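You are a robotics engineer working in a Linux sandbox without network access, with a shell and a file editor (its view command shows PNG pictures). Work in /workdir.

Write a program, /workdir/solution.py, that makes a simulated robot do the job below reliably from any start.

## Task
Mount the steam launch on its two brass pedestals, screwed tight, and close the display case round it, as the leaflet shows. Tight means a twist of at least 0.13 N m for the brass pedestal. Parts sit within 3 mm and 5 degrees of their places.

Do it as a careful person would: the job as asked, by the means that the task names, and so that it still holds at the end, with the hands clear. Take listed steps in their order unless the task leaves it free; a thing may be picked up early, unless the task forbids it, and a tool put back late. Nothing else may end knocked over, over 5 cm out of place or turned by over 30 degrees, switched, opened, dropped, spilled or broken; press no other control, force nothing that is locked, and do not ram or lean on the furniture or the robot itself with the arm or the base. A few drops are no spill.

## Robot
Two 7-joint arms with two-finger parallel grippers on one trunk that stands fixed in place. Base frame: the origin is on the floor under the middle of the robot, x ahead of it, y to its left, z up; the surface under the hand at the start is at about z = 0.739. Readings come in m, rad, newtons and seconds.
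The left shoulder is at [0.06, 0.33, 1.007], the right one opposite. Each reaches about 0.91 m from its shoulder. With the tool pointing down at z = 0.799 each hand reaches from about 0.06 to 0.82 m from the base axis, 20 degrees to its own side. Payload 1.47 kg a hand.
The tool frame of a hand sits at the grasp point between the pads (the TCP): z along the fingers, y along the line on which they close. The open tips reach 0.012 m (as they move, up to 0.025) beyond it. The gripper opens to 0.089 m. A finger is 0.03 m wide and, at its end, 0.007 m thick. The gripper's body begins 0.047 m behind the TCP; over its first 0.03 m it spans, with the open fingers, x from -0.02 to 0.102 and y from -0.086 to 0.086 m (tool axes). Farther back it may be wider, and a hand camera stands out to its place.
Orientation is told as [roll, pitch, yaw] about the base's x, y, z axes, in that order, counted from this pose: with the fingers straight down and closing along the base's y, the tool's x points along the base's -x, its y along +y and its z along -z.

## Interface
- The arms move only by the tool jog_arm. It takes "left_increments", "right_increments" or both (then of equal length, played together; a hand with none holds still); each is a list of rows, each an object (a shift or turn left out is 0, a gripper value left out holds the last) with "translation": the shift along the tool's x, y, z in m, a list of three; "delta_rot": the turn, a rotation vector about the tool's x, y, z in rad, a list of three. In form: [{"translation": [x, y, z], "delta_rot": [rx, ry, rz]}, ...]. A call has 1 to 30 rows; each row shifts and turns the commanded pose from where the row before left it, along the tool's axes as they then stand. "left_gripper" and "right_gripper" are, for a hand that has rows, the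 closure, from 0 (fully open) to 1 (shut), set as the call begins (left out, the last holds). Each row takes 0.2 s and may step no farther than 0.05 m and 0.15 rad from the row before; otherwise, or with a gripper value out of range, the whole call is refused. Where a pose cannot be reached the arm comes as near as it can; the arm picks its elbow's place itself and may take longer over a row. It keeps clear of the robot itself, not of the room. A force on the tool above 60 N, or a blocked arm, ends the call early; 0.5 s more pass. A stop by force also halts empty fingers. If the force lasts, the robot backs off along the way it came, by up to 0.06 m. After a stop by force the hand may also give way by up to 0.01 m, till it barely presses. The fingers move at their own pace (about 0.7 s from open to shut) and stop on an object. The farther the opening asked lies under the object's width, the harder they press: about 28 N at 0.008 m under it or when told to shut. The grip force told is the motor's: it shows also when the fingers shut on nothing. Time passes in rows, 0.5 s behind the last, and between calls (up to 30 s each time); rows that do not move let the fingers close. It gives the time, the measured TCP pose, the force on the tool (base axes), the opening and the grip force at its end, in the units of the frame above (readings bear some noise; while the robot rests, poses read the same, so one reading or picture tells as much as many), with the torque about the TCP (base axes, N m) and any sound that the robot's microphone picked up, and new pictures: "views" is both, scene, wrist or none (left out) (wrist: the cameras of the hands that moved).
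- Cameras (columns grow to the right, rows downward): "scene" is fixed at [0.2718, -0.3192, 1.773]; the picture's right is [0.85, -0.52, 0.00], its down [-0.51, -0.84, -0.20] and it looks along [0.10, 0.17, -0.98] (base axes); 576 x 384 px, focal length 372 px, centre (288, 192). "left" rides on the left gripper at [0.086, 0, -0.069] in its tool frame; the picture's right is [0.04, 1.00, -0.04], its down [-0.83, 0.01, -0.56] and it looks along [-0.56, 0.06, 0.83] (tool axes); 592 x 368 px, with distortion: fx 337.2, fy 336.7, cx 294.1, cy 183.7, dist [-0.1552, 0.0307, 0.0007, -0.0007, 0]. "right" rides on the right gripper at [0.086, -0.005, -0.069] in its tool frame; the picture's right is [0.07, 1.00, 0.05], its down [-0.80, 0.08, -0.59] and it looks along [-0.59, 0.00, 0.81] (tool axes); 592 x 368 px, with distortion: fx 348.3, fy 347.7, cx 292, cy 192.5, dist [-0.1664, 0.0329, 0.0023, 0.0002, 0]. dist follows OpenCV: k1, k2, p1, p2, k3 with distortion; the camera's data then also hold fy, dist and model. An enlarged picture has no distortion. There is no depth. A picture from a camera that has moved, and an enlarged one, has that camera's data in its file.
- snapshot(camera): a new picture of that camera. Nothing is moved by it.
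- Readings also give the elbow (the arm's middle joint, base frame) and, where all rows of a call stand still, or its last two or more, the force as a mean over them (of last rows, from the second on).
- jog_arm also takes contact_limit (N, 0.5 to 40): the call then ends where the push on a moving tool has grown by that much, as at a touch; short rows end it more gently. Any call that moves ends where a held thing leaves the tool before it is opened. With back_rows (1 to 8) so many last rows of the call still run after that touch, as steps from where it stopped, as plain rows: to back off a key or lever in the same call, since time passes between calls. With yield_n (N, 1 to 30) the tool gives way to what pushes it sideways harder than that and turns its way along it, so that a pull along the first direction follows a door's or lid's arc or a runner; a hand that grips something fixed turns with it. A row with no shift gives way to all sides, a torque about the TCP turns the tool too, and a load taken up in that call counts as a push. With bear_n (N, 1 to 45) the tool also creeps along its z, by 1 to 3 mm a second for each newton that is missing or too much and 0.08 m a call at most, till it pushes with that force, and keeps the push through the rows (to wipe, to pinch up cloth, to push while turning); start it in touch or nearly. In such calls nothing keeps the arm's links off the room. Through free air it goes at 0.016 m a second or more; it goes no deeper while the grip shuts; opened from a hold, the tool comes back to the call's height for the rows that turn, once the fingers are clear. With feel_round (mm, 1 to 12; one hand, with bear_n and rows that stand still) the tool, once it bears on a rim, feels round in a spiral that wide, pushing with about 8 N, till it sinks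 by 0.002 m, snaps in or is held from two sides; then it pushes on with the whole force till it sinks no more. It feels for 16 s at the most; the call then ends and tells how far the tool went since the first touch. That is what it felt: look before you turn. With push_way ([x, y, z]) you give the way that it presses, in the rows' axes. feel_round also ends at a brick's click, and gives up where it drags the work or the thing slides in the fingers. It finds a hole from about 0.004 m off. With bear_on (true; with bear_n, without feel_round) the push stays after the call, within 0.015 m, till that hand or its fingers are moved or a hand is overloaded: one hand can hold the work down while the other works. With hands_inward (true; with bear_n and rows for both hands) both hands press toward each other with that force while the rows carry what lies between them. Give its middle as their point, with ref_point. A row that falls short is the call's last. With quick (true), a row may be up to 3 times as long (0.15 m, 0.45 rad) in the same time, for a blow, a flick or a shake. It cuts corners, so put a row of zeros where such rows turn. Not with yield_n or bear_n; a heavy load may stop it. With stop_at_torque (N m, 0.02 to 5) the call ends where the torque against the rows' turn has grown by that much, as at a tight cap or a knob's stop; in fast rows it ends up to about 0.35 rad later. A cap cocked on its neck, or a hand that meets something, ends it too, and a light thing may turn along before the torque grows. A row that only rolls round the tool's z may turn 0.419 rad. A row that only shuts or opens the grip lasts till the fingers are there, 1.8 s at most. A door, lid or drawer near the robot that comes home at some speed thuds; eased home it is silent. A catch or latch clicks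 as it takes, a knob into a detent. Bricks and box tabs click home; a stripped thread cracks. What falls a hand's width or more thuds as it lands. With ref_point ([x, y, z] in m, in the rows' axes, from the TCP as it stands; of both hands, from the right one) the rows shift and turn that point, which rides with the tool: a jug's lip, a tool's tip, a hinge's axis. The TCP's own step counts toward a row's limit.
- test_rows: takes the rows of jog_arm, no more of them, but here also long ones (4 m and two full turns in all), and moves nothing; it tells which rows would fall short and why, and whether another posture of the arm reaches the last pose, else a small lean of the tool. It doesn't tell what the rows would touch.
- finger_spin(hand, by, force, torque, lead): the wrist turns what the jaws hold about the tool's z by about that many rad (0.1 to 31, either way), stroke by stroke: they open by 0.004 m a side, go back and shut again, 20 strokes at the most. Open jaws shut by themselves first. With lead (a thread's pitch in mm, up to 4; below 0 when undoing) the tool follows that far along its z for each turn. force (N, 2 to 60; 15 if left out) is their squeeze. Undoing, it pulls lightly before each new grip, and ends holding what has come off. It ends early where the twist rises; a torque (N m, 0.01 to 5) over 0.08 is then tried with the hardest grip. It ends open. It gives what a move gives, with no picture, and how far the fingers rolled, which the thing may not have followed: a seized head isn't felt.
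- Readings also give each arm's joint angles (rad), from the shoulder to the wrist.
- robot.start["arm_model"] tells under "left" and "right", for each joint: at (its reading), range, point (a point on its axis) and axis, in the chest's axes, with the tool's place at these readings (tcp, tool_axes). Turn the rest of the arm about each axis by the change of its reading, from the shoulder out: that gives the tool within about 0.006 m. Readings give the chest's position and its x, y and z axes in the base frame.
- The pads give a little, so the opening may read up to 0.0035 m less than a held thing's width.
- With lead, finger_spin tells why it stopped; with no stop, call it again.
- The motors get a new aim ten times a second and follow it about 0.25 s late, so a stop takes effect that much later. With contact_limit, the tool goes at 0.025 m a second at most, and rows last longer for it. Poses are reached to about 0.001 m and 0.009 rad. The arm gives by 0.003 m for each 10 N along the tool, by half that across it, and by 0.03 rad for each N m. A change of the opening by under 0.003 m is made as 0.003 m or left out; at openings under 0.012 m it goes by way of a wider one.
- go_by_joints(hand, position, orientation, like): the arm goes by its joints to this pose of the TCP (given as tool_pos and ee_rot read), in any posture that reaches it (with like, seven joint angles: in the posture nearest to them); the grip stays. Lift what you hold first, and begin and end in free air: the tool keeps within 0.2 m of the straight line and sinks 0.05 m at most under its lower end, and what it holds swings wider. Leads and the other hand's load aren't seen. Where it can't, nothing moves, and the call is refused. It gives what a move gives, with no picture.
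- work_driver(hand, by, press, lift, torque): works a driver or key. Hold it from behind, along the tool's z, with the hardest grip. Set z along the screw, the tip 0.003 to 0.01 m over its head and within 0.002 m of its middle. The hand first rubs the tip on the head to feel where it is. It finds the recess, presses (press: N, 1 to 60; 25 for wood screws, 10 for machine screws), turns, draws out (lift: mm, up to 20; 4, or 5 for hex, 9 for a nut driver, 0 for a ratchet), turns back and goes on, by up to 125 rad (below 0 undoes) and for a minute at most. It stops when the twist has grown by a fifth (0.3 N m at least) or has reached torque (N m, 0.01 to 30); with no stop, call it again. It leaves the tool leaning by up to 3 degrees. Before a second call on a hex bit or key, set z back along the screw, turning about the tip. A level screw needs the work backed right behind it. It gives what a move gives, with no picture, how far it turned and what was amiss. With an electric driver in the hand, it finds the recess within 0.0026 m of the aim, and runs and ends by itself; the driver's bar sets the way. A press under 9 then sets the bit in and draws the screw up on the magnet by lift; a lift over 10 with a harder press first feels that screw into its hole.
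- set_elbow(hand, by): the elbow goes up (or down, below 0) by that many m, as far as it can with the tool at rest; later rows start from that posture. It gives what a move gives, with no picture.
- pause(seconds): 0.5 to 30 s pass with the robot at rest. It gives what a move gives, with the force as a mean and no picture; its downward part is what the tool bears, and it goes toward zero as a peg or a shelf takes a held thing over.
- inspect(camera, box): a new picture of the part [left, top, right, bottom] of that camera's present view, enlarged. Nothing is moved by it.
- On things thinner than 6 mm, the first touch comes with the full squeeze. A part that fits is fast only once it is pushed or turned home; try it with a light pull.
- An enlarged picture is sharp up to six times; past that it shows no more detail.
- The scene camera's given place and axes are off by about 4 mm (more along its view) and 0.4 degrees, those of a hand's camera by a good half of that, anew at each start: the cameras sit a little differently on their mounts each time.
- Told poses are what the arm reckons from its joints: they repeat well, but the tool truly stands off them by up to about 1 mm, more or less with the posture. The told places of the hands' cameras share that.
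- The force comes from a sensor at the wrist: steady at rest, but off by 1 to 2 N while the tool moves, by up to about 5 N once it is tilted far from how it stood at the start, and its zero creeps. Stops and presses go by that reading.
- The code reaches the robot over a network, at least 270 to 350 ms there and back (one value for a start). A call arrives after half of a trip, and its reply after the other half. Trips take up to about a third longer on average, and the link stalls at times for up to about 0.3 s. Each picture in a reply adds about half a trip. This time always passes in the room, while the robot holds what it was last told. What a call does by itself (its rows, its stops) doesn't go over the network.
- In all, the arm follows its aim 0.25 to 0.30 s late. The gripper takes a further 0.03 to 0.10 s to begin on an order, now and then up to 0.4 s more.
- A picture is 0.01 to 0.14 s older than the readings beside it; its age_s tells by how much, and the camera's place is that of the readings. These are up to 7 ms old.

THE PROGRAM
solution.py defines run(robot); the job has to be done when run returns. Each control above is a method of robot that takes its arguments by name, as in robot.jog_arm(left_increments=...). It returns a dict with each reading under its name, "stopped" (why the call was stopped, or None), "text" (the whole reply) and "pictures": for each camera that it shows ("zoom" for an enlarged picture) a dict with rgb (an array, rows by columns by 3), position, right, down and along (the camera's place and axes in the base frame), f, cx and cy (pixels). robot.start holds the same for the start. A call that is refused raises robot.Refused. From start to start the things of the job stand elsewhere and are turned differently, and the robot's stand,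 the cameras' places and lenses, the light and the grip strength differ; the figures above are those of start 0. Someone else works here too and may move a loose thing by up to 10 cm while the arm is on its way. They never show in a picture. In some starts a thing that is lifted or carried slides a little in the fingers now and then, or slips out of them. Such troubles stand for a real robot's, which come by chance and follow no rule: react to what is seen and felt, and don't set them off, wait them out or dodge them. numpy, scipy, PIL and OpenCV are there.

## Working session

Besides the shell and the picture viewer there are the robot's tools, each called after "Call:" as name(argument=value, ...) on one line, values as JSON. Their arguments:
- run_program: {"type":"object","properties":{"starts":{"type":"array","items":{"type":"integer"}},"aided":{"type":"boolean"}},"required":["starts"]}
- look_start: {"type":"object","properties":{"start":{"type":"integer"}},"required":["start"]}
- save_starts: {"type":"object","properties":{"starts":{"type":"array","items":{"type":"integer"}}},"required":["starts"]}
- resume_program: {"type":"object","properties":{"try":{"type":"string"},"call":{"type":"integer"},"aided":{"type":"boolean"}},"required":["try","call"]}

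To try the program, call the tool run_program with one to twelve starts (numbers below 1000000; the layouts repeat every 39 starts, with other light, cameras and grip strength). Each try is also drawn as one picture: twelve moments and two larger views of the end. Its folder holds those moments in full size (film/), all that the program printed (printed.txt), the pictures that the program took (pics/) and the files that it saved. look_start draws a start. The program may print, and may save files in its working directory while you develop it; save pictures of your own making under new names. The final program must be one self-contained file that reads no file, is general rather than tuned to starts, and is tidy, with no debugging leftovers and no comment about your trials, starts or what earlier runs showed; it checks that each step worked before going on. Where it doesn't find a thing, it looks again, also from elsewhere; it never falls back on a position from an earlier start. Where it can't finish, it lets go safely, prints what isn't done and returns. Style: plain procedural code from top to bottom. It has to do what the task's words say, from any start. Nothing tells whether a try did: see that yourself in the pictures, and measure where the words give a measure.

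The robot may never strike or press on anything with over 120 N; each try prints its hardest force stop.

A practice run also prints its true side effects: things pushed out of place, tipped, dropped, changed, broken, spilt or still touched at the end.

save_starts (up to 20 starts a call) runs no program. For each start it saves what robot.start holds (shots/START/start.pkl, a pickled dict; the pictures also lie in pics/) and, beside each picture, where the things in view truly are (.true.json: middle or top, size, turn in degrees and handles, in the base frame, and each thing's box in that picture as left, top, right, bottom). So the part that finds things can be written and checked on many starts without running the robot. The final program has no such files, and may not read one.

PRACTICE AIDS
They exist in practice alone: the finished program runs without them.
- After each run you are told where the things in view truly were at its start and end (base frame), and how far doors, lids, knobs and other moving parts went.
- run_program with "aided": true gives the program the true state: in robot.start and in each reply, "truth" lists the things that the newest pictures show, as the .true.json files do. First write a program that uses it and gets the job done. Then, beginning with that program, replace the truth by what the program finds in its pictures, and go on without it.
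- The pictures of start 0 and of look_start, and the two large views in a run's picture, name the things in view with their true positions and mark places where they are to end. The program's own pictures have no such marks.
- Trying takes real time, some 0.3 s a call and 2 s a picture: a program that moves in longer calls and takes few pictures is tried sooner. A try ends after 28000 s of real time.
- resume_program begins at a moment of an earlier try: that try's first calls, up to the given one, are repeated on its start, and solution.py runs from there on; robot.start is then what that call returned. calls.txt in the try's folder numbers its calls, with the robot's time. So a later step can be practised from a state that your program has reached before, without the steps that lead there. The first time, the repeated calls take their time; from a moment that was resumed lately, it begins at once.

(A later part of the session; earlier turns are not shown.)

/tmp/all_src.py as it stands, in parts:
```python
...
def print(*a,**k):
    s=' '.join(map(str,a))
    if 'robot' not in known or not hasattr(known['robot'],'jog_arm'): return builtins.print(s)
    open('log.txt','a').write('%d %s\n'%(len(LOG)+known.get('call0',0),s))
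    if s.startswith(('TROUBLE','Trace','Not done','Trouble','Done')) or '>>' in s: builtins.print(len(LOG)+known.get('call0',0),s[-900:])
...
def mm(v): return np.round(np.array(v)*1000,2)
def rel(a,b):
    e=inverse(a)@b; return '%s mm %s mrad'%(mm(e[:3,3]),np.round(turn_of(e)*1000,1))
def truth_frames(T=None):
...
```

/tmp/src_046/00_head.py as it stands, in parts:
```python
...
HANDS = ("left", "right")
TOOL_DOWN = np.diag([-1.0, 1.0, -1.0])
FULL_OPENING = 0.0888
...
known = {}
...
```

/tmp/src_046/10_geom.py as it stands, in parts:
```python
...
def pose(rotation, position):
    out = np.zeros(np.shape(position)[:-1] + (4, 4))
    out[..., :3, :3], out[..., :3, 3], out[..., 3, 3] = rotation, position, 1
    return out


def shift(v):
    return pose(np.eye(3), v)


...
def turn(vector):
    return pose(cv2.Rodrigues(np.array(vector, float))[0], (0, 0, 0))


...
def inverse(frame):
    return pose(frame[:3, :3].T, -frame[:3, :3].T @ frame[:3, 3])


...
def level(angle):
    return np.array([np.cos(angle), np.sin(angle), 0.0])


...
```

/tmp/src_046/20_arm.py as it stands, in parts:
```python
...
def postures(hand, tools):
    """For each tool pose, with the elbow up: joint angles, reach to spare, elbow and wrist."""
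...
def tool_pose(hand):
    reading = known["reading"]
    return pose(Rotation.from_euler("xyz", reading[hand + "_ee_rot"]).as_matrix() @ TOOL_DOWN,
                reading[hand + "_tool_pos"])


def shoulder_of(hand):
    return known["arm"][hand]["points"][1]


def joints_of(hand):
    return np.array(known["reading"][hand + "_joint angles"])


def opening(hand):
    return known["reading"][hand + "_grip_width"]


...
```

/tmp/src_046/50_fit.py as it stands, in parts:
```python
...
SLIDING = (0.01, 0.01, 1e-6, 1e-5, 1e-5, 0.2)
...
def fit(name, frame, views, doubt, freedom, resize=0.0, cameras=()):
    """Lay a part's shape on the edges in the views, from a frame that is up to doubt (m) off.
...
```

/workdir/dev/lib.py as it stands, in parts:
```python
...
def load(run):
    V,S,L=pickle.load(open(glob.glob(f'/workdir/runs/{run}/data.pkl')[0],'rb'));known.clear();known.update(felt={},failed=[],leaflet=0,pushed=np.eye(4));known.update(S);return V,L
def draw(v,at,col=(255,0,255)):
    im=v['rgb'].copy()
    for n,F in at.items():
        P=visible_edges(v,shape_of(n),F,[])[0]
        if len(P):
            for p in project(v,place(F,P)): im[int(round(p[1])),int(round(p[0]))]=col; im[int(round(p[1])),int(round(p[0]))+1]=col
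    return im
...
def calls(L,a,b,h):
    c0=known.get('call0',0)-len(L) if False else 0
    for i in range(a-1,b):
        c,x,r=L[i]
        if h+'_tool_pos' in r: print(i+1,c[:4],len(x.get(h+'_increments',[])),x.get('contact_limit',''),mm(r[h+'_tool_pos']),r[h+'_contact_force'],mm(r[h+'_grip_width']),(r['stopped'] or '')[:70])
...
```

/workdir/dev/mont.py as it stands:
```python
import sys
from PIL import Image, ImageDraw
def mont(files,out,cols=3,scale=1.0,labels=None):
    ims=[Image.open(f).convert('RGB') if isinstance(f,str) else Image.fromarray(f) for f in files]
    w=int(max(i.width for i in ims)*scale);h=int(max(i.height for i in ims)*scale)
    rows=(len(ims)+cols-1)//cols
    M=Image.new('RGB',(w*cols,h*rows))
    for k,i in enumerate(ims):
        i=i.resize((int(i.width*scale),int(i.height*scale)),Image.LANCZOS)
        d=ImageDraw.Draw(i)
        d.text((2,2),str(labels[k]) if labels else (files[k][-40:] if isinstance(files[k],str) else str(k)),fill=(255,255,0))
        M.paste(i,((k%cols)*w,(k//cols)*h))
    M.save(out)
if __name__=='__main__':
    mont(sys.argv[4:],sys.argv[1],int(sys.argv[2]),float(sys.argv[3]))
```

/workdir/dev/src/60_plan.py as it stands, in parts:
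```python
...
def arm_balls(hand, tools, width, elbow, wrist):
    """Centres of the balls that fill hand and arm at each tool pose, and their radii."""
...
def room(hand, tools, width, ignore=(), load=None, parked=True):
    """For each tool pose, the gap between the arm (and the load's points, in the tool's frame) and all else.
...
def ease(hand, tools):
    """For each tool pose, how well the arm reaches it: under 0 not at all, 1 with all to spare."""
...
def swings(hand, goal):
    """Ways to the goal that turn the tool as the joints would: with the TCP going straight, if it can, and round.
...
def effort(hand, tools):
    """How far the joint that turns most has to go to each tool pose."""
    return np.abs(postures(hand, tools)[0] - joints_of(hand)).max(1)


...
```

```bash
cd /workdir/dev && tail -12 /workdir/runs/047_start103/log.txt | cut -c1-200 && ./r <<'E'
V,L=load('047_start103')
calls(L,388,398,'right')
for h in HANDS:
    print(h,tool_pose(h),joints_of(h),postures(h,tool_pose(h))[0],room(h,tool_pose(h),opening(h),parked=False), opening(h))
print(known['parked']['right'])
E
```

```text
397    watch base 0.86 [-0.88 -1.17  0.46] mm [-4.5  0.1 -3.9] mrad
397    in hand long pane 1 0.77 [-0.12 -0.    0.54] mm [-0.   0.5  0. ] mrad err [-0.3  1.  -0.1]
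397    feel (0, 0, 0) [-0.25 -0.31 -9.74] mm [-2.   1.5 -0.7] mrad [ 0.9 -0.2 -0.5] [0.04, 0.11, -0.01]
397 Trouble: the right hand finds no free way
397 == checkpoint t397 call 397 t 923.4 cpu 114
398    plan long pane 2 [('left', 0.0, 0.0)]
398    plan long pane 2 [('left', 0.0, 0.0)]
398 Trouble: the right hand finds no free way
398 == checkpoint t398 call 398 t 926.6 cpu 115
398 Trouble: the right hand finds no free way
398 == checkpoint t398 call 398 t 926.6 cpu 116
398 == checkpoint end call 398 t 926.6 cpu 116
388 jog_ 4  [ 357.2  -75.7 1077.8] [-0.1, 0.5, 0.2] 88.5 
389 jog_ 3  [ 334.1  -43.  1080.6] [-0.3, 0.5, 0.2] 88.5 
390 jog_ 5  [ 296.8   -2.5 1084.1] [-0.3, 0.5, 0.3] 88.5 
392 jog_ 0  [ 296.9   -2.5 1084.1] [-0.4, 0.4, 0.1] 88.5 
393 jog_ 0  [ 296.8   -2.5 1084.1] [-0.2, 0.5, 0.2] 88.5 
395 jog_ 0  [ 296.8   -2.6 1084.1] [-0.3, 0.5, 0.1] 88.5 
396 jog_ 0 4 [ 296.8   -2.5 1084.1] [-0.3, 0.6, 0.4] 88.5 
398 jog_ 0  [ 296.9   -2.6 1084.1] [-0.3, 0.5, 0.3] 88.5 
left [[-0.0118 -0.9999 -0.0029  0.4524]
 [-0.9999  0.0118  0.009   0.0328]
 [-0.009   0.003  -1.      1.0197]
 [ 0.      0.      0.      1.    ]] [ 0.597  0.054  0.056  1.826 -0.009  1.271 -0.929] [[ 0.6502  0.0533 -0.      1.8245 -0.0057  1.2715 -0.9307]] [0.0115] 0.0027
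right [[-0.7524 -0.321   0.5752  0.2969]
 [-0.2979  0.9446  0.1375 -0.0026]
 [-0.5875 -0.0679 -0.8064  1.0841]
 [ 0.      0.      0.      1.    ]] [ 1.164 -0.569  0.012  2.407 -0.602  0.988 -2.058] [[ 1.1812 -0.5684  0.      2.4049 -0.6096  0.994  -2.0511]] [0.0108] 0.0885
[[-0.8244 -0.566   0.0035  0.3447]
 [-0.566   0.8244  0.0024 -0.4504]
 [-0.0042  0.     -1.      1.0661]
 [ 0.      0.      0.      1.    ]]
```

```bash
cd /workdir/dev && head -60 /workdir/runs/047_start105/log.txt | cut -c1-220
```

```text
5    elbow right [ 0.95 -0.52 -0.61  1.94 -0.46  1.43 -1.06] [ 0.08 -0.39 -0.    1.96 -0.1   1.33 -1.36] 19.26 [ 0.43  0.3  -0.14] mm [ 1.8  1.3 -4.8] mrad
8 board [  1.27 -22.18   0.  ] mm [  0.    0.  -25.8] mrad 0.4551282051282051 0.9930215381006804
14    hunt base 0.5 [111.  12.  -2.] 1.0
14    rough base 0.67 err [-4.1 -7.3  7.3]
14    hunt lid 0.21 [  36. -291.    4.] 1.0
14    rough lid 0.64 err [-3.7 15.2 11. ]
14    hunt launch 0.47 [-97. 128.   1.] 0.62
14    rough launch 0.81 err [ 0.3 -7.7 10.9]
16    elbow left [-0.05 -0.66 -0.46  2.26 -0.28  1.49  0.05] [-0.69 -0.58 -0.    2.27 -0.    1.44 -0.24] 9.69 [-0.27  0.32 -0.2 ] mm [-0.  2. -0.] mrad
18    elbow left [-0.2   0.61  1.04  1.34 -0.35  1.25  2.48] [0.5  0.4  0.   1.35 0.22 1.23 2.16] 46.02 [-0.11 -0.11 -0.07] mm [-1.2 -2.   2.9] mrad
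31 calib left 0.9 1.0397 [-0.32  3.41 -0.67 -2.2  -8.27  4.11 -0.22] [-0.6  -0.6  -3.55] mm [  0.    0.  -20.6] mrad
32    elbow left [ 0.21  0.78  0.67  1.07 -0.57  1.26  0.27] [ 0.58  0.67  0.01  1.1  -0.09  1.16  0.06] 20.71 [-0.3  -0.39 -0.24] mm [ 2.   5.  -0.3] mrad
40    elbow right [-0.44  0.32  0.63  1.66 -0.32  1.21  1.12] [ 0.1   0.26 -0.    1.67 -0.12  1.18  0.98] 9.6 [ 0.37  0.71 -0.43] mm [-0.1 -0.   1. ] mrad
44 calib right 0.95 1.0444 [ 2.29  1.04 -3.39  3.33 -4.06  1.69  0.34] [ 0.31  0.71 -2.58] mm [-0.  -0.   5.2] mrad
46    glance base [0.91] [-0. -0. -0.] mm [-0. -0. -0.] mrad err [-0.1  1.1  0.1]
51 touch None 1.0442 [-0.62  1.78  1.21 -2.65 -5.81  2.33 -1.87] err [-0.   0.6 -0.5]
51 touch 0.7580184474852925 1.0447 [ 2.17  0.7  -3.04  3.16 -3.98  1.56  0.64] err [ 0.   1.2 -0.5]
51    hunt lid 0.22 [  31. -297.    0.] 1.0
51    rough lid 0.97 err [-0.2  2.  -0.2]
51    hunt launch 0.47 [-96. 133.   6.] 0.56
51    rough launch 0.93 err [-0.1  0.7 -0.4]
51    hunt pedestal 1 0.66 [-22.  -1.   9.] 0.22
51    hunt pedestal 2 0.53 [ -44. -121.    5.] 0.39
54 plate 0.577848
56    elbow left [ 0.17 -0.74 -0.59  2.25 -0.39  1.55 -0.42] [-0.66 -0.58 -0.02  2.27 -0.02  1.45 -0.83] 19.26 [ 0.03  0.2  -0.2 ] mm [ 1. -2.  2.] mrad
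62    long pane 1 (0.93, 0.48) err [-0.3 -0.3  1.6]
62    long pane 2 (0.92, 0.0) err [-0.3 -0.2  1.5]
62    short pane 1 (0.93, 0.04) err [0.7 0.1 0.7]
62    short pane 2 (0.93, 0.0) err [0.6 0.1 0.7]
62    rack [31.84 -3.42 32.23 -3.09] [False, False, False, False]
62 == checkpoint survey call 62 t 170.4 cpu 26
66 measure long pane 1 left 0.97 err [0.  0.4 0.4] 1.0
66    plan long pane 1 [('left', -2.52, 1.89), ('right', -2.76, 2.09)]
68    glance long pane 1 [0.9] [ 0.   -0.34 -0.  ] mm [-0. -0. -0.] mrad err [-0.   0.   0.4]
71    grip long pane 1 left 2.7 3.01 0 [-0.05  0.15 -0.07] mm [ 1.2 -1.   0.5] mrad [ 0.3 -0.3  0.4]
73    watch (np.float64(1.48), array([ 0.58, -0.05,  1.03]))
75    elbow right [-0.83  0.15  1.18  1.88  0.31  1.04  1.62] [0.22 0.06 0.07 1.87 0.47 1.09 1.51] 18.07 [ 0.15 -0.08  0.05] mm [ 1.2 -4.2 -1.4] mrad
77    watch base 0.98 [-0.22 -0.15 -0.12] mm [ 0.  -0.2  0.3] mrad
77    in hand long pane 1 0.9 [-0.06  0.    0.18] mm [ 0.  -2.8  0. ] mrad err [-1.4 -0.3 -0.3]
78    over [0.29 0.32 5.54] mm [-2.  -1.8 -0.8] mrad
79    feel (0, 0, 0) [ 0.02 -0.   -9.86] mm [-2.  -1.8 -0.8] mrad [ 0.4 -0.4 -0.1] [0.05, 0.04, -0.01]
82    down 1.0 [ 1.    0.04 -3.61] mm [-2.  -5.8  0.2] mrad [-0.2 -0.3  4.3]
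90 measure long pane 2 left 0.56 err [-11.2  19.4  27.6] 0.999
99    search [(0.9, 0.62, 'err [-0.4  0.8  0.8]'), (0.84, 0.24, 'err [ 15.6  -2.9 -61.5]')]
103 measure long pane 2 left 1.08 err [-0.1  0.7 -0. ] 1.0
103    plan long pane 2 [('left', 0.0, 0.0), ('right', -0.4, 0.4)]
105    glance long pane 2 [0.89] [-0.   -0.48  0.  ] mm [-0.  0.  0.] mrad err [-0.1  0.3 -0. ]
108    grip long pane 2 left 2.7 3.01 0 [-0.06  0.03  0.29] mm [-0.2  0.   0.4] mrad [-0.2 -0.6  0.4]
110    watch (np.float64(1.49), array([ 0.58, -0.02,  1.03]))
112    watch base 0.0 [0. 0. 0.] mm [0. 0. 0.] mrad
112    in hand long pane 2 0.89 [-0.85  0.    0.1 ] mm [0.  1.7 0. ] mrad err [-0.8  0.2  0.2]
113    over [0.88 0.1  4.31] mm [-2.  -5.3  1.2] mrad
117    feel (0, 0, 0) [ 1.52 -0.06  0.61] mm [-2.  -7.3  1.2] mrad [ 0.4 -0.6  6.5] [0.16, 0.42, -0.01]
119    over [0.14 0.81 5.02] mm [7.  0.7 1.2] mrad
122    feel (0, 1, 0) [1.22 1.51 0.41] mm [ 4.  -5.3  1.2] mrad [-0.6  0.   3.8] [0.05, -0.19, 0.02]
124    over [-0.28  0.94  5.22] mm [ 2.   3.7 -0.8] mrad
126    feel (0, -1, 0) [ 1.16 -0.88  0.31] mm [-2.  -5.3  1.2] mrad [-0.3 -0.2  4.4] [0.11, 0.2, 0.0]
128    over [ 0.92 -0.37  4.71] mm [-2.  -3.3  1.2] mrad
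131    feel (0, 2, 0) [1.21 1.38 0.31] mm [ 2.  -5.3  1.2] mrad [-1.2 -0.2  5.1] [0.06, -0.34, 0.01]
133    over [ 0.08 -0.16  5.02] mm [ 0.   3.7 -0.8] mrad
```

```bash
cd /workdir/dev && ./r <<'E'
V,L=load('047_start105')
ck('047_start105','survey')
T=truth_frames(L[0][2]['truth']) if 'truth' in L[0][2] else None
for c,a,r in L:
    if r.get('truth') and 'board' in truth_frames([t for t in r['truth'] if 'centre' in t and 'yaw' in t]):
        T=truth_frames([t for t in r['truth'] if 'centre' in t and 'yaw' in t]);break
print(rel(T['board'],known['at']['board']),known['size'])
ims=[]
for v in V[:4]:
    im=draw(v,{'board':known['at']['board']})
    im=draw(dict(v,rgb=im),{'board':T['board']},(0,255,255))
    ims.append(im)
mont(ims,'/tmp/a.png',2,1.2)
print(fit('board',known['at']['board'],V[:4],0.004,SLIDING)[1],fit('board',T['board'],V[:4],0.004,SLIDING)[1])
E
```

```text
[ -0.17 -27.13   0.32] mm [-0.   0.   0.5] mrad 1.0446836796037007
0.6125498007968128 0.9442724458204335
```

View /tmp/a.png

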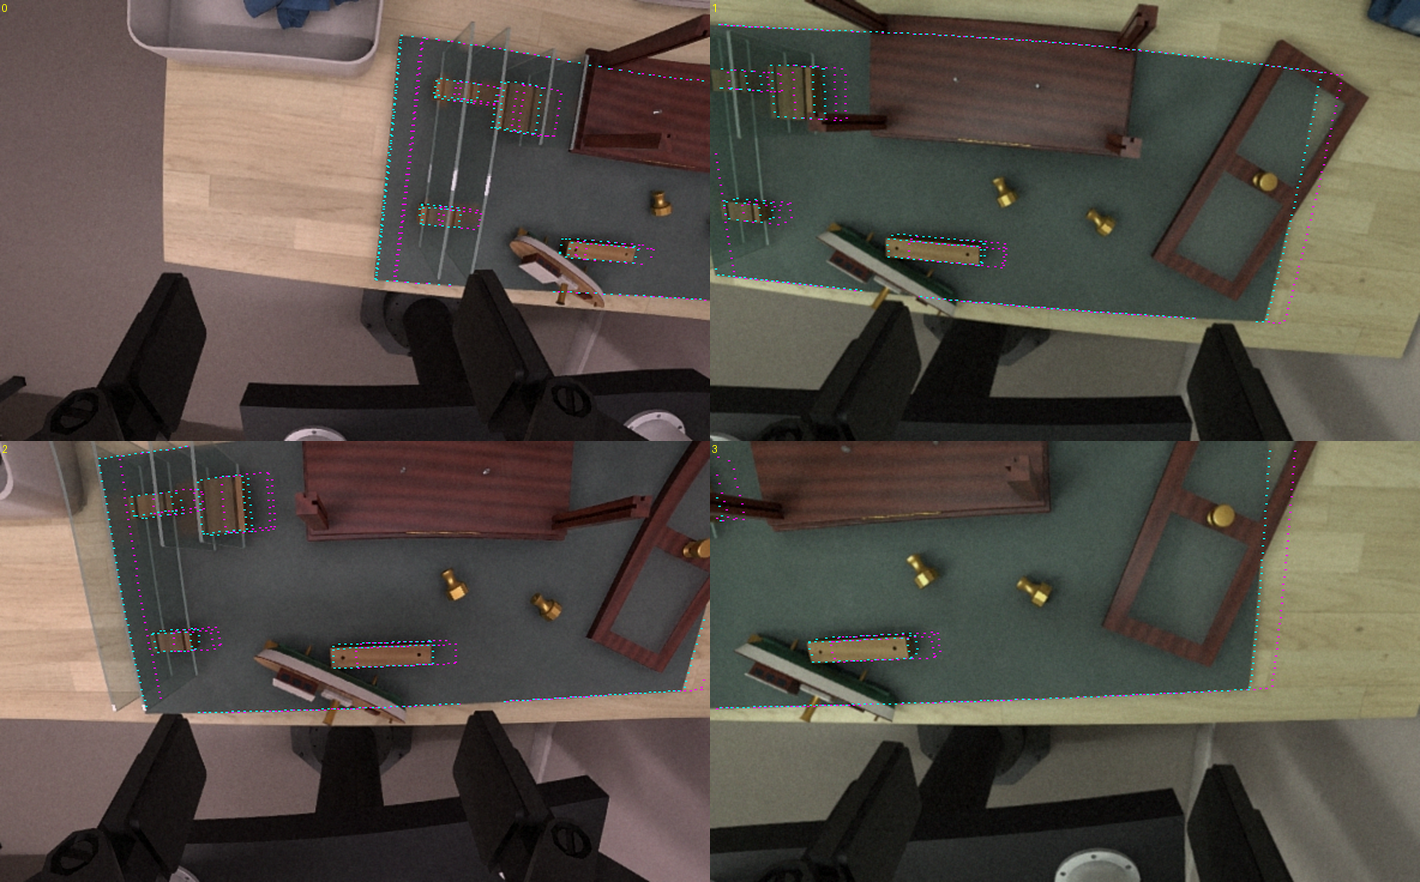

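```bash
cd /workdir/dev && ./r <<'E'
V,L=load('047_start103')
hand='right'
side=-1
options = np.array([(out, yaw) for out in np.arange(-0.3, 0.8, 0.1) for yaw in np.arange(0, 6.2, 0.3)])
poses = [shift(shoulder_of(hand) + 0.31 * level(side * out) + 0.06 * Z) @ turn(yaw * Z) @ pose(TOOL_DOWN, (0, 0, 0)) for out, yaw in options]
merit = (options[:, 0] + 2 * ease(hand, poses) - 0.3 * effort(hand, poses) + 100 * np.minimum(room(hand, poses, FULL_OPENING), 0.05))
goal=poses[np.argmax(merit)];print(goal,postures(hand,goal)[0])
print(room(hand,[known['aim'][hand],goal],.088,parked=False))
for i,p in enumerate(swings(hand,goal)):
    g=room(hand,p,.088,parked=False)
    if i%5==0: print(i,len(p),mm(g).round(0)[:30],mm(p[g.argmin()][:3,3]))
p=next(swings(hand,goal));g=room(hand,p,.088,parked=False);t=p[g.argmin()]
why(hand,t,.088,[],.03)
c,r=arm_balls(hand,t[None],.088,*postures(hand,t[None])[2:])
print(mm(c[0,-9:]),r[-9:],shoulder_of(hand))
print(room(hand,t,.088,parked=True))
col=c[0,:-8]-shoulder_of(hand);col[:,2]=np.maximum(col[:,2],0);d=np.linalg.norm(col,axis=1)-.11-r[:-8];print(mm(d.min()),d.argmin(),len(d))
E
```

```text
[[ 0.9875  0.1577  0.      0.3455]
 [ 0.1577 -0.9875  0.     -0.451 ]
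 [ 0.      0.     -1.      1.067 ]
 [ 0.      0.      0.      1.    ]] [[-0.4    -0.5765  0.      2.2771  0.      1.441  -0.5584]]
[0.0107 0.0568]
0 42 [12. 15. 20. 20. 17. 14. 10.  8.  5.  2.  0. -2. -4. -5. -6. -6. -5. -5. -3. -1.  2.  6. 11. 16. 22. 29. 36. 44. 52. 60.] [ 315.38 -173.27 1077.73]
5 55 [  2.  -5. -12. -16. -16. -13. -12.  -9.  -7. -12. -16. -19. -20. -18. -15.  -9.  -1.   8.  15.  14.  13.  13.  13.  14.  15.  16.  18.  21.  25.  29.] [ 304.94  -77.12 1192.  ]
10 67 [  1.  -7. -13. -16. -15. -10.  -8. -17. -23. -24. -19.  -9. -13. -16. -16. -15. -11.  -5.   1.   8.  15.  23.  33.  43.  54.  65.  64.  63.  62.  61.] [ 296.82   -2.34 1278.22]
15 45 [  7.   1.  -1.  -0.   4.  10.  13.   9.  -4. -13. -17. -13.  -9.  -5.   3.  14.  26.  40.  46.  48.  47.  49.  52.  56.  62.  66.  69.  73.  76.  80.] [ 379.14 -118.91 1092.  ]
20 57 [  1.  -6. -13. -16. -15. -11.  -6. -18. -30. -41. -51. -58. -59. -52. -41. -28. -12.   4.  21.  30.  31.  34.  38.  43.  49.  56.  62.  64.  66.  68.] [ 352.96  -70.31 1217.  ]
25 69 [  1.  -7. -14. -16. -15.  -9.  -9. -19. -24. -23. -17.  -6.   7.  -2.  -8. -12. -13. -10.  -4.   5.  16.  28.  41.  55.  65.  66.  69.  72.  77.  82.] [ 296.82   -2.34 1262.72]
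   sur2 -5.76 [-166.27 -400.35 -216.67]
[[ 243.93 -106.59 1151.36]
 [ 217.56 -220.78 1317.26]
 [ 145.77 -162.92 1278.54]
 [   7.92 -503.18 1255.23]
 [ 181.66 -191.85 1297.9 ]
 [ 124.14 -257.3  1287.23]
 [  66.62 -322.76 1276.57]
 [   9.1  -388.22 1265.9 ]
 [ -48.41 -453.68 1255.23]] [0.013 0.058 0.058 0.09  0.065 0.065 0.065 0.065 0.065] [ 0.06   -0.3303  1.007 ]
[-0.0058]
118.02 32 51
```

```bash
cd /workdir/runs/046_start108 && sed -n 195,250p calls.txt | tr '\n' ';' ; ls pics | sed -n 30,60p | tr '\n' ' '; grep -n "launch" ../047_start108/log.txt | cut -c1-200; cat pics/$(ls pics | grep json | sed -n 25p)
```

```text
195 517.1 s inspect;196 521.8 s jog_arm;197 522.1 s inspect;198 534.1 s jog_arm;199 540.5 s jog_arm;200 540.9 s inspect;201 543.2 s go_by_joints;202 549.3 s jog_arm;203 549.6 s inspect;204 558.9 s jog_arm;205 559.2 s inspect;206 560.6 s jog_arm;207 563.2 s jog_arm;208 564.8 s jog_arm;209 566.3 s jog_arm;210 573.2 s jog_arm;211 574.3 s jog_arm;212 574.7 s inspect;213 576.3 s jog_arm;214 576.7 s inspect;215 577.4 s inspect;216 579.0 s jog_arm;217 581.1 s jog_arm;218 586.8 s jog_arm;219 590.5 s jog_arm;220 591.6 s jog_arm;221 600.7 s jog_arm;222 604.4 s jog_arm;223 605.5 s jog_arm;224 613.2 s jog_arm;225 616.4 s jog_arm;226 617.5 s jog_arm;227 624.6 s jog_arm;228 628.3 s jog_arm;229 629.4 s jog_arm;230 637.3 s jog_arm;231 640.8 s jog_arm;232 641.9 s jog_arm;233 649.0 s jog_arm;234 652.1 s jog_arm;235 653.1 s jog_arm;236 654.6 s jog_arm;237 655.7 s jog_arm;238 656.8 s jog_arm;239 658.3 s jog_arm;240 659.8 s jog_arm;241 661.0 s jog_arm;242 662.3 s jog_arm;243 663.6 s jog_arm;244 664.9 s jog_arm;245 666.8 s jog_arm;246 668.5 s jog_arm;247 668.8 s inspect;248 669.5 s inspect;249 671.2 s jog_arm;250 674.1 s jog_arm;050_zoom.png 053_zoom.json 053_zoom.png 055_zoom.json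 055_zoom.png 058_zoom.json 058_zoom.png 060_zoom.json 060_zoom.png 069_zoom.json 069_zoom.png 071_left.json 071_left.png 074_left.json 074_left.png 076_left.json 076_left.png 080_zoom.json 080_zoom.png 083_zoom.json 083_zoom.png 086_zoom.json 086_zoom.png 1001_right.json 1001_right.png 1007_zoom.json 1007_zoom.png 1010_zoom.json 1010_zoom.png 1012_left.json 1012_left.png 8:14    hunt launch 0.31 [-157.  -79.    5.] 0.99
9:14    rough launch 0.93 err [-1.4  1.2 -0.2]
19:50    hunt launch 0.31 [-164.  -79.    5.] 0.97
20:50    rough launch 0.96 err [-0.2 -0.  -0.4]
98:221    plan launch [('left', 0.0, 0.0), ('right', 0.0, 0.0), ('left', -1.0, 1.0)]
100:226 measure launch left 0.92 err [ 0.1  0.4 -0.3] 1.0
101:226    plan launch [('left', 0.0, 0.0), ('right', 0.0, 0.0), ('left', -1.0, 1.0)]
102:228    glance launch [0.87] [-0.04 -0.1  -0.03] mm [0. 0. 0.] mrad err [-0.   0.4 -0.4]
103:231    grip launch left 45.5 46.63 0 [ 0.37 -0.14 -0.47] mm [ 0.  -5.7  4.5] mrad [-0.1  0.3 -0.5]
105:235    in hand launch 0.82 [-0.02  2.13 -0.29] mm [62.1 -4.   5.6] mrad err [-0.8  0.2 -0.3]
106:237    in hand launch 0.82 [0.03 0.15 0.61] mm [ 0.6 -0.3 -0.5] mrad err [-0.8  0.   0. ]
108:240    in hand launch 0.83 [0.01 0.13 0.29] mm [ 0.  -0.1  1.2] mrad err [-0.6 -0.   0.2]
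111:251 confirm launch 0.92 0.93 [-0.13 -0.77  0.19] mm [-9.  -0.9  2.3] mrad
112:251 == checkpoint launch call 251 t 640.3 cpu 85
{"position": [0.4302, -0.169, 0.9138], "right": [-0.7072, 0.707, -0.0023], "down": [0.5404, 0.5426, 0.643], "along": [0.4559, 0.4534, -0.7659], "f": 685.1, "cx": 295.9, "cy": 248.2, "age_s": 0.035}
```

```bash
cd /workdir/runs/046_start108 && sed -n 250,285p calls.txt | tr '\n' ';' ; echo; python3 - <<'E'
import json,glob,sys
sys.path.insert(0,'/workdir/dev')
from mont import mont
import numpy as np
from PIL import Image
fs=sorted(glob.glob('pics/*.json'),key=lambda f:int(f.split('/')[1].split('_')[0]))
sel=[f for f in fs if 268<=int(f.split('/')[1].split('_')[0])<=305]
for f in sel: print(f,json.load(open(f))['position'])
mont([np.array(Image.open(f[:-4]+'png').convert('RGB')) for f in sel[:9]],'/tmp/a.png',3,0.7)
E
```

```text
250 674.1 s jog_arm;251 674.4 s inspect;252 678.3 s jog_arm;253 678.6 s inspect;254 686.8 s jog_arm;255 687.2 s inspect;256 688.5 s jog_arm;257 692.1 s jog_arm;258 694.2 s jog_arm;259 695.9 s jog_arm;260 697.7 s jog_arm;261 699.2 s jog_arm;262 700.5 s jog_arm;263 705.1 s jog_arm;264 705.4 s snapshot;265 708.8 s jog_arm;266 715.7 s jog_arm;267 717.0 s jog_arm;268 717.3 s snapshot;269 721.5 s jog_arm;270 724.9 s jog_arm;271 725.2 s snapshot;272 728.8 s jog_arm;273 733.8 s jog_arm;274 735.3 s jog_arm;275 735.7 s snapshot;276 751.2 s jog_arm;277 754.5 s jog_arm;278 754.9 s inspect;279 758.8 s jog_arm;280 759.1 s inspect;281 766.2 s jog_arm;282 766.5 s snapshot;283 769.9 s jog_arm;284 771.8 s go_by_joints;285 777.9 s jog_arm;
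pics/289_zoom.json [0.6288, 0.1084, 0.9131]
pics/290_zoom.json [0.6288, 0.1084, 0.9128]
pics/294_zoom.json [0.4393, -0.0859, 1.0274]
pics/296_zoom.json [0.4893, 0.058, 0.9975]
pics/298_zoom.json [0.4066, -0.1184, 0.9385]
```

View /tmp/a.png

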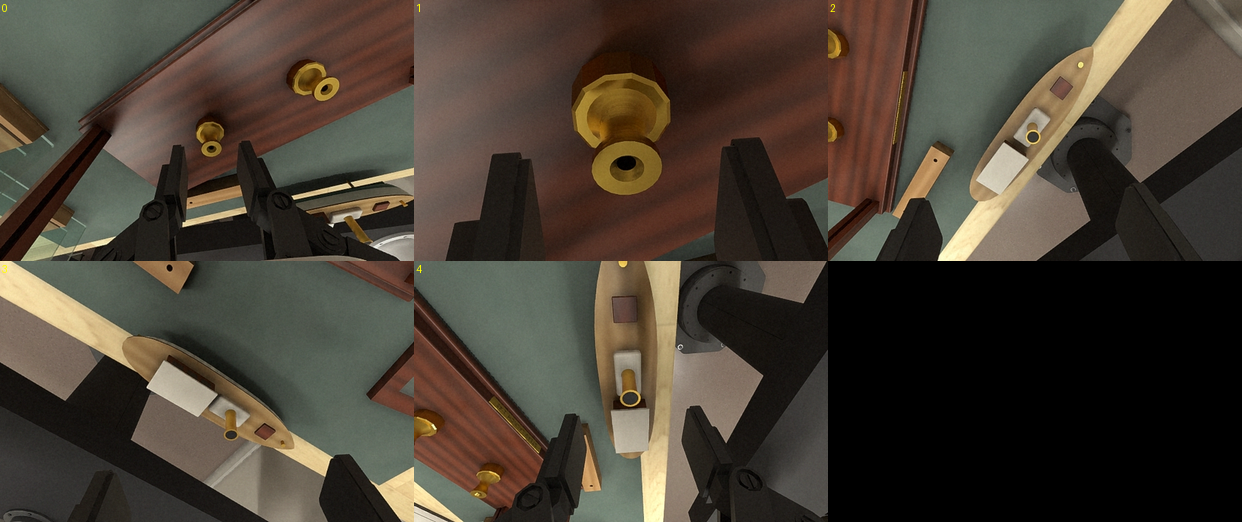

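```bash
cd /workdir/dev && ./r <<'E'
import os,time
runs=[r.split('/')[-2] for r in sorted(glob.glob('/workdir/runs/*/ck_survey.pkl')) if os.path.exists(r.replace('ck_survey','data'))][-34:]
for run in runs:
    try:
        V,L=load(run); ck(run,'survey')
    except Exception as e: print(run,e); continue
    T=None
    for c,a,r in L[:60]:
        tf=truth_frames([t for t in r.get('truth',[]) if 'centre' in t and 'yaw' in t]) if r.get('truth') else {}
        if 'board' in tf: T=tf['board'];break
    B=known['at']['board']; t=time.time()
    fits=[fit('board',B@shift((x,y,0)),V[:4],0.006,SLIDING) for x,y in ((0,0),(0,-.015),(0,.015),(0,-.03),(0,.03),(-.015,0),(.015,0))]
    print(run,' '.join('%.2f/%d,%d'%(s,*mm((inverse(B if T is None else T)@F)[:2,3]).round()) for F,s in fits),round(time.time()-t,1))
E
```

```text
033_start18 0.89/-1,1 0.89/-1,1 0.89/-1,1 0.61/-1,-20 0.65/-1,25 0.89/-1,1 0.89/-1,1 1.1
033_start22 0.94/-1,0 0.94/-1,0 0.94/-1,0 0.67/-1,-23 0.72/-1,23 0.52/-10,4 0.94/-1,0 1.1
033_start29 0.91/0,-1 0.72/0,-23 0.91/0,-1 0.73/0,-23 0.72/0,23 0.91/0,-1 0.91/0,-1 1.1
033_start8 0.85/1,0 0.85/1,0 0.72/1,20 0.72/1,-9 0.70/2,34 0.85/1,0 0.85/1,0 1.1
034_start22 0.95/-1,0 0.95/-1,0 0.95/-1,0 0.66/-1,-25 0.72/-1,17 0.95/-1,0 0.95/-1,0 1.1
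034_start25 0.85/0,-1 0.68/0,-24 0.85/0,-1 0.68/0,-24 0.67/0,24 0.85/0,-1 0.85/0,-1 1.3
034_start29 0.82/1,0 0.64/0,-23 0.82/0,0 0.64/0,-23 0.60/1,25 0.82/0,0 0.82/1,0 1.1
034_start31 0.96/0,-1 0.96/0,-1 0.96/0,-1 0.71/0,-28 0.75/0,24 0.96/0,-1 0.96/0,-1 1.2
034_start33 0.93/1,1 0.93/1,1 0.93/1,1 0.70/2,-27 0.71/1,27 0.58/-26,1 0.93/1,1 1.3
034_start8 0.90/1,0 0.90/1,0 0.76/1,20 0.76/1,-9 0.75/1,34 0.90/1,0 0.90/1,0 1.2
035_start15 0.90/0,0 0.90/0,0 0.91/0,0 0.76/0,-9 0.69/0,39 0.90/0,0 0.90/0,0 1.2
035_start19 0.86/0,0 0.86/0,0 0.70/1,22 0.64/0,-20 0.70/1,22 0.86/0,0 0.86/0,0 1.2
035_start21 0.92/1,0 0.92/1,0 0.92/1,0 0.65/1,-28 0.70/1,21 0.92/1,0 0.92/1,0 1.1
035_start23 0.95/0,0 0.95/0,0 0.95/0,0 0.67/0,-30 0.69/0,33 0.95/0,0 0.95/0,0 1.2
035_start31 0.96/0,-1 0.96/0,-1 0.96/0,-1 0.70/0,-28 0.76/0,25 0.96/0,-1 0.96/0,-1 1.2
035_start8 0.92/1,0 0.92/1,0 0.76/2,20 0.73/1,-8 0.74/2,33 0.92/1,0 0.92/1,0 1.2
036_start19 0.90/1,0 0.90/1,0 0.90/1,0 0.90/1,0 0.74/0,35 0.90/1,0 0.90/1,0 1.2
036_start21 0.92/1,0 0.92/1,0 0.92/1,0 0.68/1,-28 0.72/1,21 0.92/1,0 0.92/1,0 1.2
036_start24 0.94/0,0 0.94/0,0 0.94/0,0 0.66/0,-30 0.71/0,22 0.94/0,0 0.94/0,0 1.3
036_start27 0.93/0,2 0.93/0,2 0.93/0,2 0.74/0,-8 0.68/0,26 0.93/0,2 0.93/0,2 1.2
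036_start28 0.92/0,0 0.93/0,0 0.92/0,0 0.79/0,-8 0.67/0,35 0.92/0,0 0.92/0,0 1.2
036_start30 0.92/1,1 0.92/1,1 0.92/1,1 0.65/0,-25 0.69/1,24 0.92/1,1 0.92/1,1 1.2
045_start32 0.89/0,0 0.89/0,0 0.89/0,0 0.89/0,0 0.66/0,24 0.88/0,0 0.89/0,0 1.4
045_start34 0.91/1,-1 0.92/1,-1 0.91/1,-1 0.75/1,-9 0.74/1,24 0.91/1,-1 0.91/1,-1 1.2
045_start35 0.92/1,-1 0.92/1,-1 0.92/1,-1 0.56/1,-43 0.72/1,24 0.92/1,-1 0.92/1,-1 1.2
045_start36 0.92/0,1 0.92/0,1 0.92/0,1 0.66/0,-30 0.67/0,41 0.92/0,1 0.92/0,1 1.1
045_start37 0.88/0,1 0.70/0,-24 0.88/0,1 0.70/0,-24 0.70/0,19 0.88/0,1 0.88/0,1 1.1
045_start38 0.94/0,0 0.94/0,0 0.94/0,0 0.69/1,-28 0.71/0,40 0.94/0,0 0.94/0,0 1.1
045_start53 0.85/0,1 0.85/0,1 0.85/0,1 0.62/-1,-34 0.62/0,40 0.57/-27,1 0.85/0,1 1.2
045_start58 0.93/2,0 0.93/2,0 0.77/2,22 0.70/1,-21 0.75/2,28 0.93/2,0 0.93/2,0 1.1
047_start103 0.90/0,0 0.72/1,-23 0.90/0,0 0.72/1,-23 0.69/0,22 0.90/0,0 0.90/0,0 1.2
047_start105 0.70/0,-13 0.56/0,-54 0.95/0,1 0.56/0,-54 0.94/0,1 0.70/0,-13 0.62/0,-30 1.1
047_start108 0.94/0,0 0.94/0,0 0.94/0,0 0.68/0,-25 0.71/0,25 0.94/0,0 0.94/0,0 1.1
047_start110 0.93/1,-1 0.93/1,-1 0.93/1,-1 0.60/1,-32 0.68/1,20 0.93/1,-1 0.93/1,-1 1.1
```

```bash
cd /workdir/dev && sed -n '/^def check_board/,/^def search_pane/p;/^def survey/,/^def guesses/p' src/70_find.py; sed -n '/^def swings/,/^def thinned/p;/^def travel/,/^def is_parked/p' src/60_plan.py | grep -n "DEV"; sed -n '/^def lift_off/,/^def fetch/p' src/80_handle.py; cat ed.py
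```

```text
def check_board():
    """See whether the board has been pushed, with all that stands on it."""
    before, views = known["at"]["board"], overview()
    bounds = [(0.1 * end, 0.1 * end, -sized(BOARD_THICKNESS), 0.2 * end, 0, 0) for end in (-1, 1)]
    hunted = hunt("board", views, before, *bounds, 4000)
    old, new = (fit("board", frame, views, 0.006, SLIDING) for frame in (before, hunted))
    board, support = new if new[1] > old[1] + 0.05 else old
    print("   board", round(old[1], 2), round(new[1], 2), rel(before, board))  # DEV
    if support > 0.5 and np.dot(apart(before, board), (1, 0.2)) > 0.009:
        push = board @ inverse(before)
        known["pushed"] = push @ known["pushed"]
        for frames in (known["at"], known["taken"]):
            frames.update({name: push @ frame for name, frame in frames.items()})
        known["at"].update({name: rack_slot(name) for name in RACK if name not in known["taken"]})
        place_roughly(["base"], views)
        find("base")
        find_panes()


def search_pane(name, near):
def survey():
    """Find all parts, and correct the hands' cameras."""
    known["lost"].clear()
    views = find_board() + overview()
    known["at"]["board"] = fit("board", known["at"]["board"], views, 0.008, LEVEL, 0.03)[0]
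    place_roughly(("base", "lid", "launch"), views)
    known["at"]["base"] = fit("base", known["at"]["base"], views, 0.006, LEVEL, 0.02)[0]
    known["at"].update({name: rack_slot(name) for name in RACK})
    hand = nearer_hand(middle_of("base"))
    calibrate(hand)
    known["at"]["board"] = fit("board", known["at"]["board"], views, 0.004, SLIDING)[0]
    place_roughly(("lid", "launch", *PEDESTALS), views)
    find_plate(hand)
    find_panes()


def guesses(name, views):
def lift_off(hand, height=0.03):
    """Raise the part that was just gripped, first drawing it out from under anything that overhangs it."""
    name, grip = known["held"][hand]
    start, frame = known["aim"][hand], known["taken"][name]
    points = place(frame, SKINS[kind_of(name)][0][:250])

    def snag(draw):
        steps = np.r_[np.linspace(0 * draw, draw, 4), draw + np.outer(np.arange(0.01, 0.11, 0.01), Z)]
        gaps = np.minimum(distance_to(points + steps[:, None], things_but(name, "board")).min(1),
                          room(hand, shift(steps) @ start, opening(hand)))
        return np.sum(np.maximum(min(gaps[0], 0) - 0.003 - gaps, 0)) + 0.02 * np.linalg.norm(draw)

    if snag(0 * Z):
        draw = min((reach * (level(way) + 0.15 * Z) for reach in (0, 0.015, 0.035, 0.07)
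                    for way in np.arange(0, 6.2, 0.4)), key=snag)
        print("   draw", mm(draw), snag(0 * Z), snag(draw))  # DEV
        move(hand, shift(draw) @ start, 0.005, contact_limit=12)
    sag = max(0, bottom_of(name, frame) - bottom_of(name, start @ grip))
    lift(hand, height + sag, 0.008 if name in RACK else 0.012)
    known["lifted"] = known["aim"][hand]


def fetch(name, make_plan, rearrange):
import re
def sub(p,a,b,n=1):
    p='/workdir/dev/'+p;s=open(p).read()
    assert a in s,(p,a[:60])
    open(p,'w').write(s.replace(a,b) if n==0 else s.replace(a,b,n))
def fn(p,name,new):
    p='/workdir/dev/'+p;s=open(p).read()
    lines=s.split('\n');i=[k for k,l in enumerate(lines) if l.startswith('def %s('%name)][0];j=i+1
    while j<len(lines) and (lines[j]=='' or lines[j][0]==' '): j+=1
    new=new.strip('\n').split('\n')+['',''] if new else []
    open(p,'w').write('\n'.join(lines[:i]+new+(lines[j:] or [''])))
```

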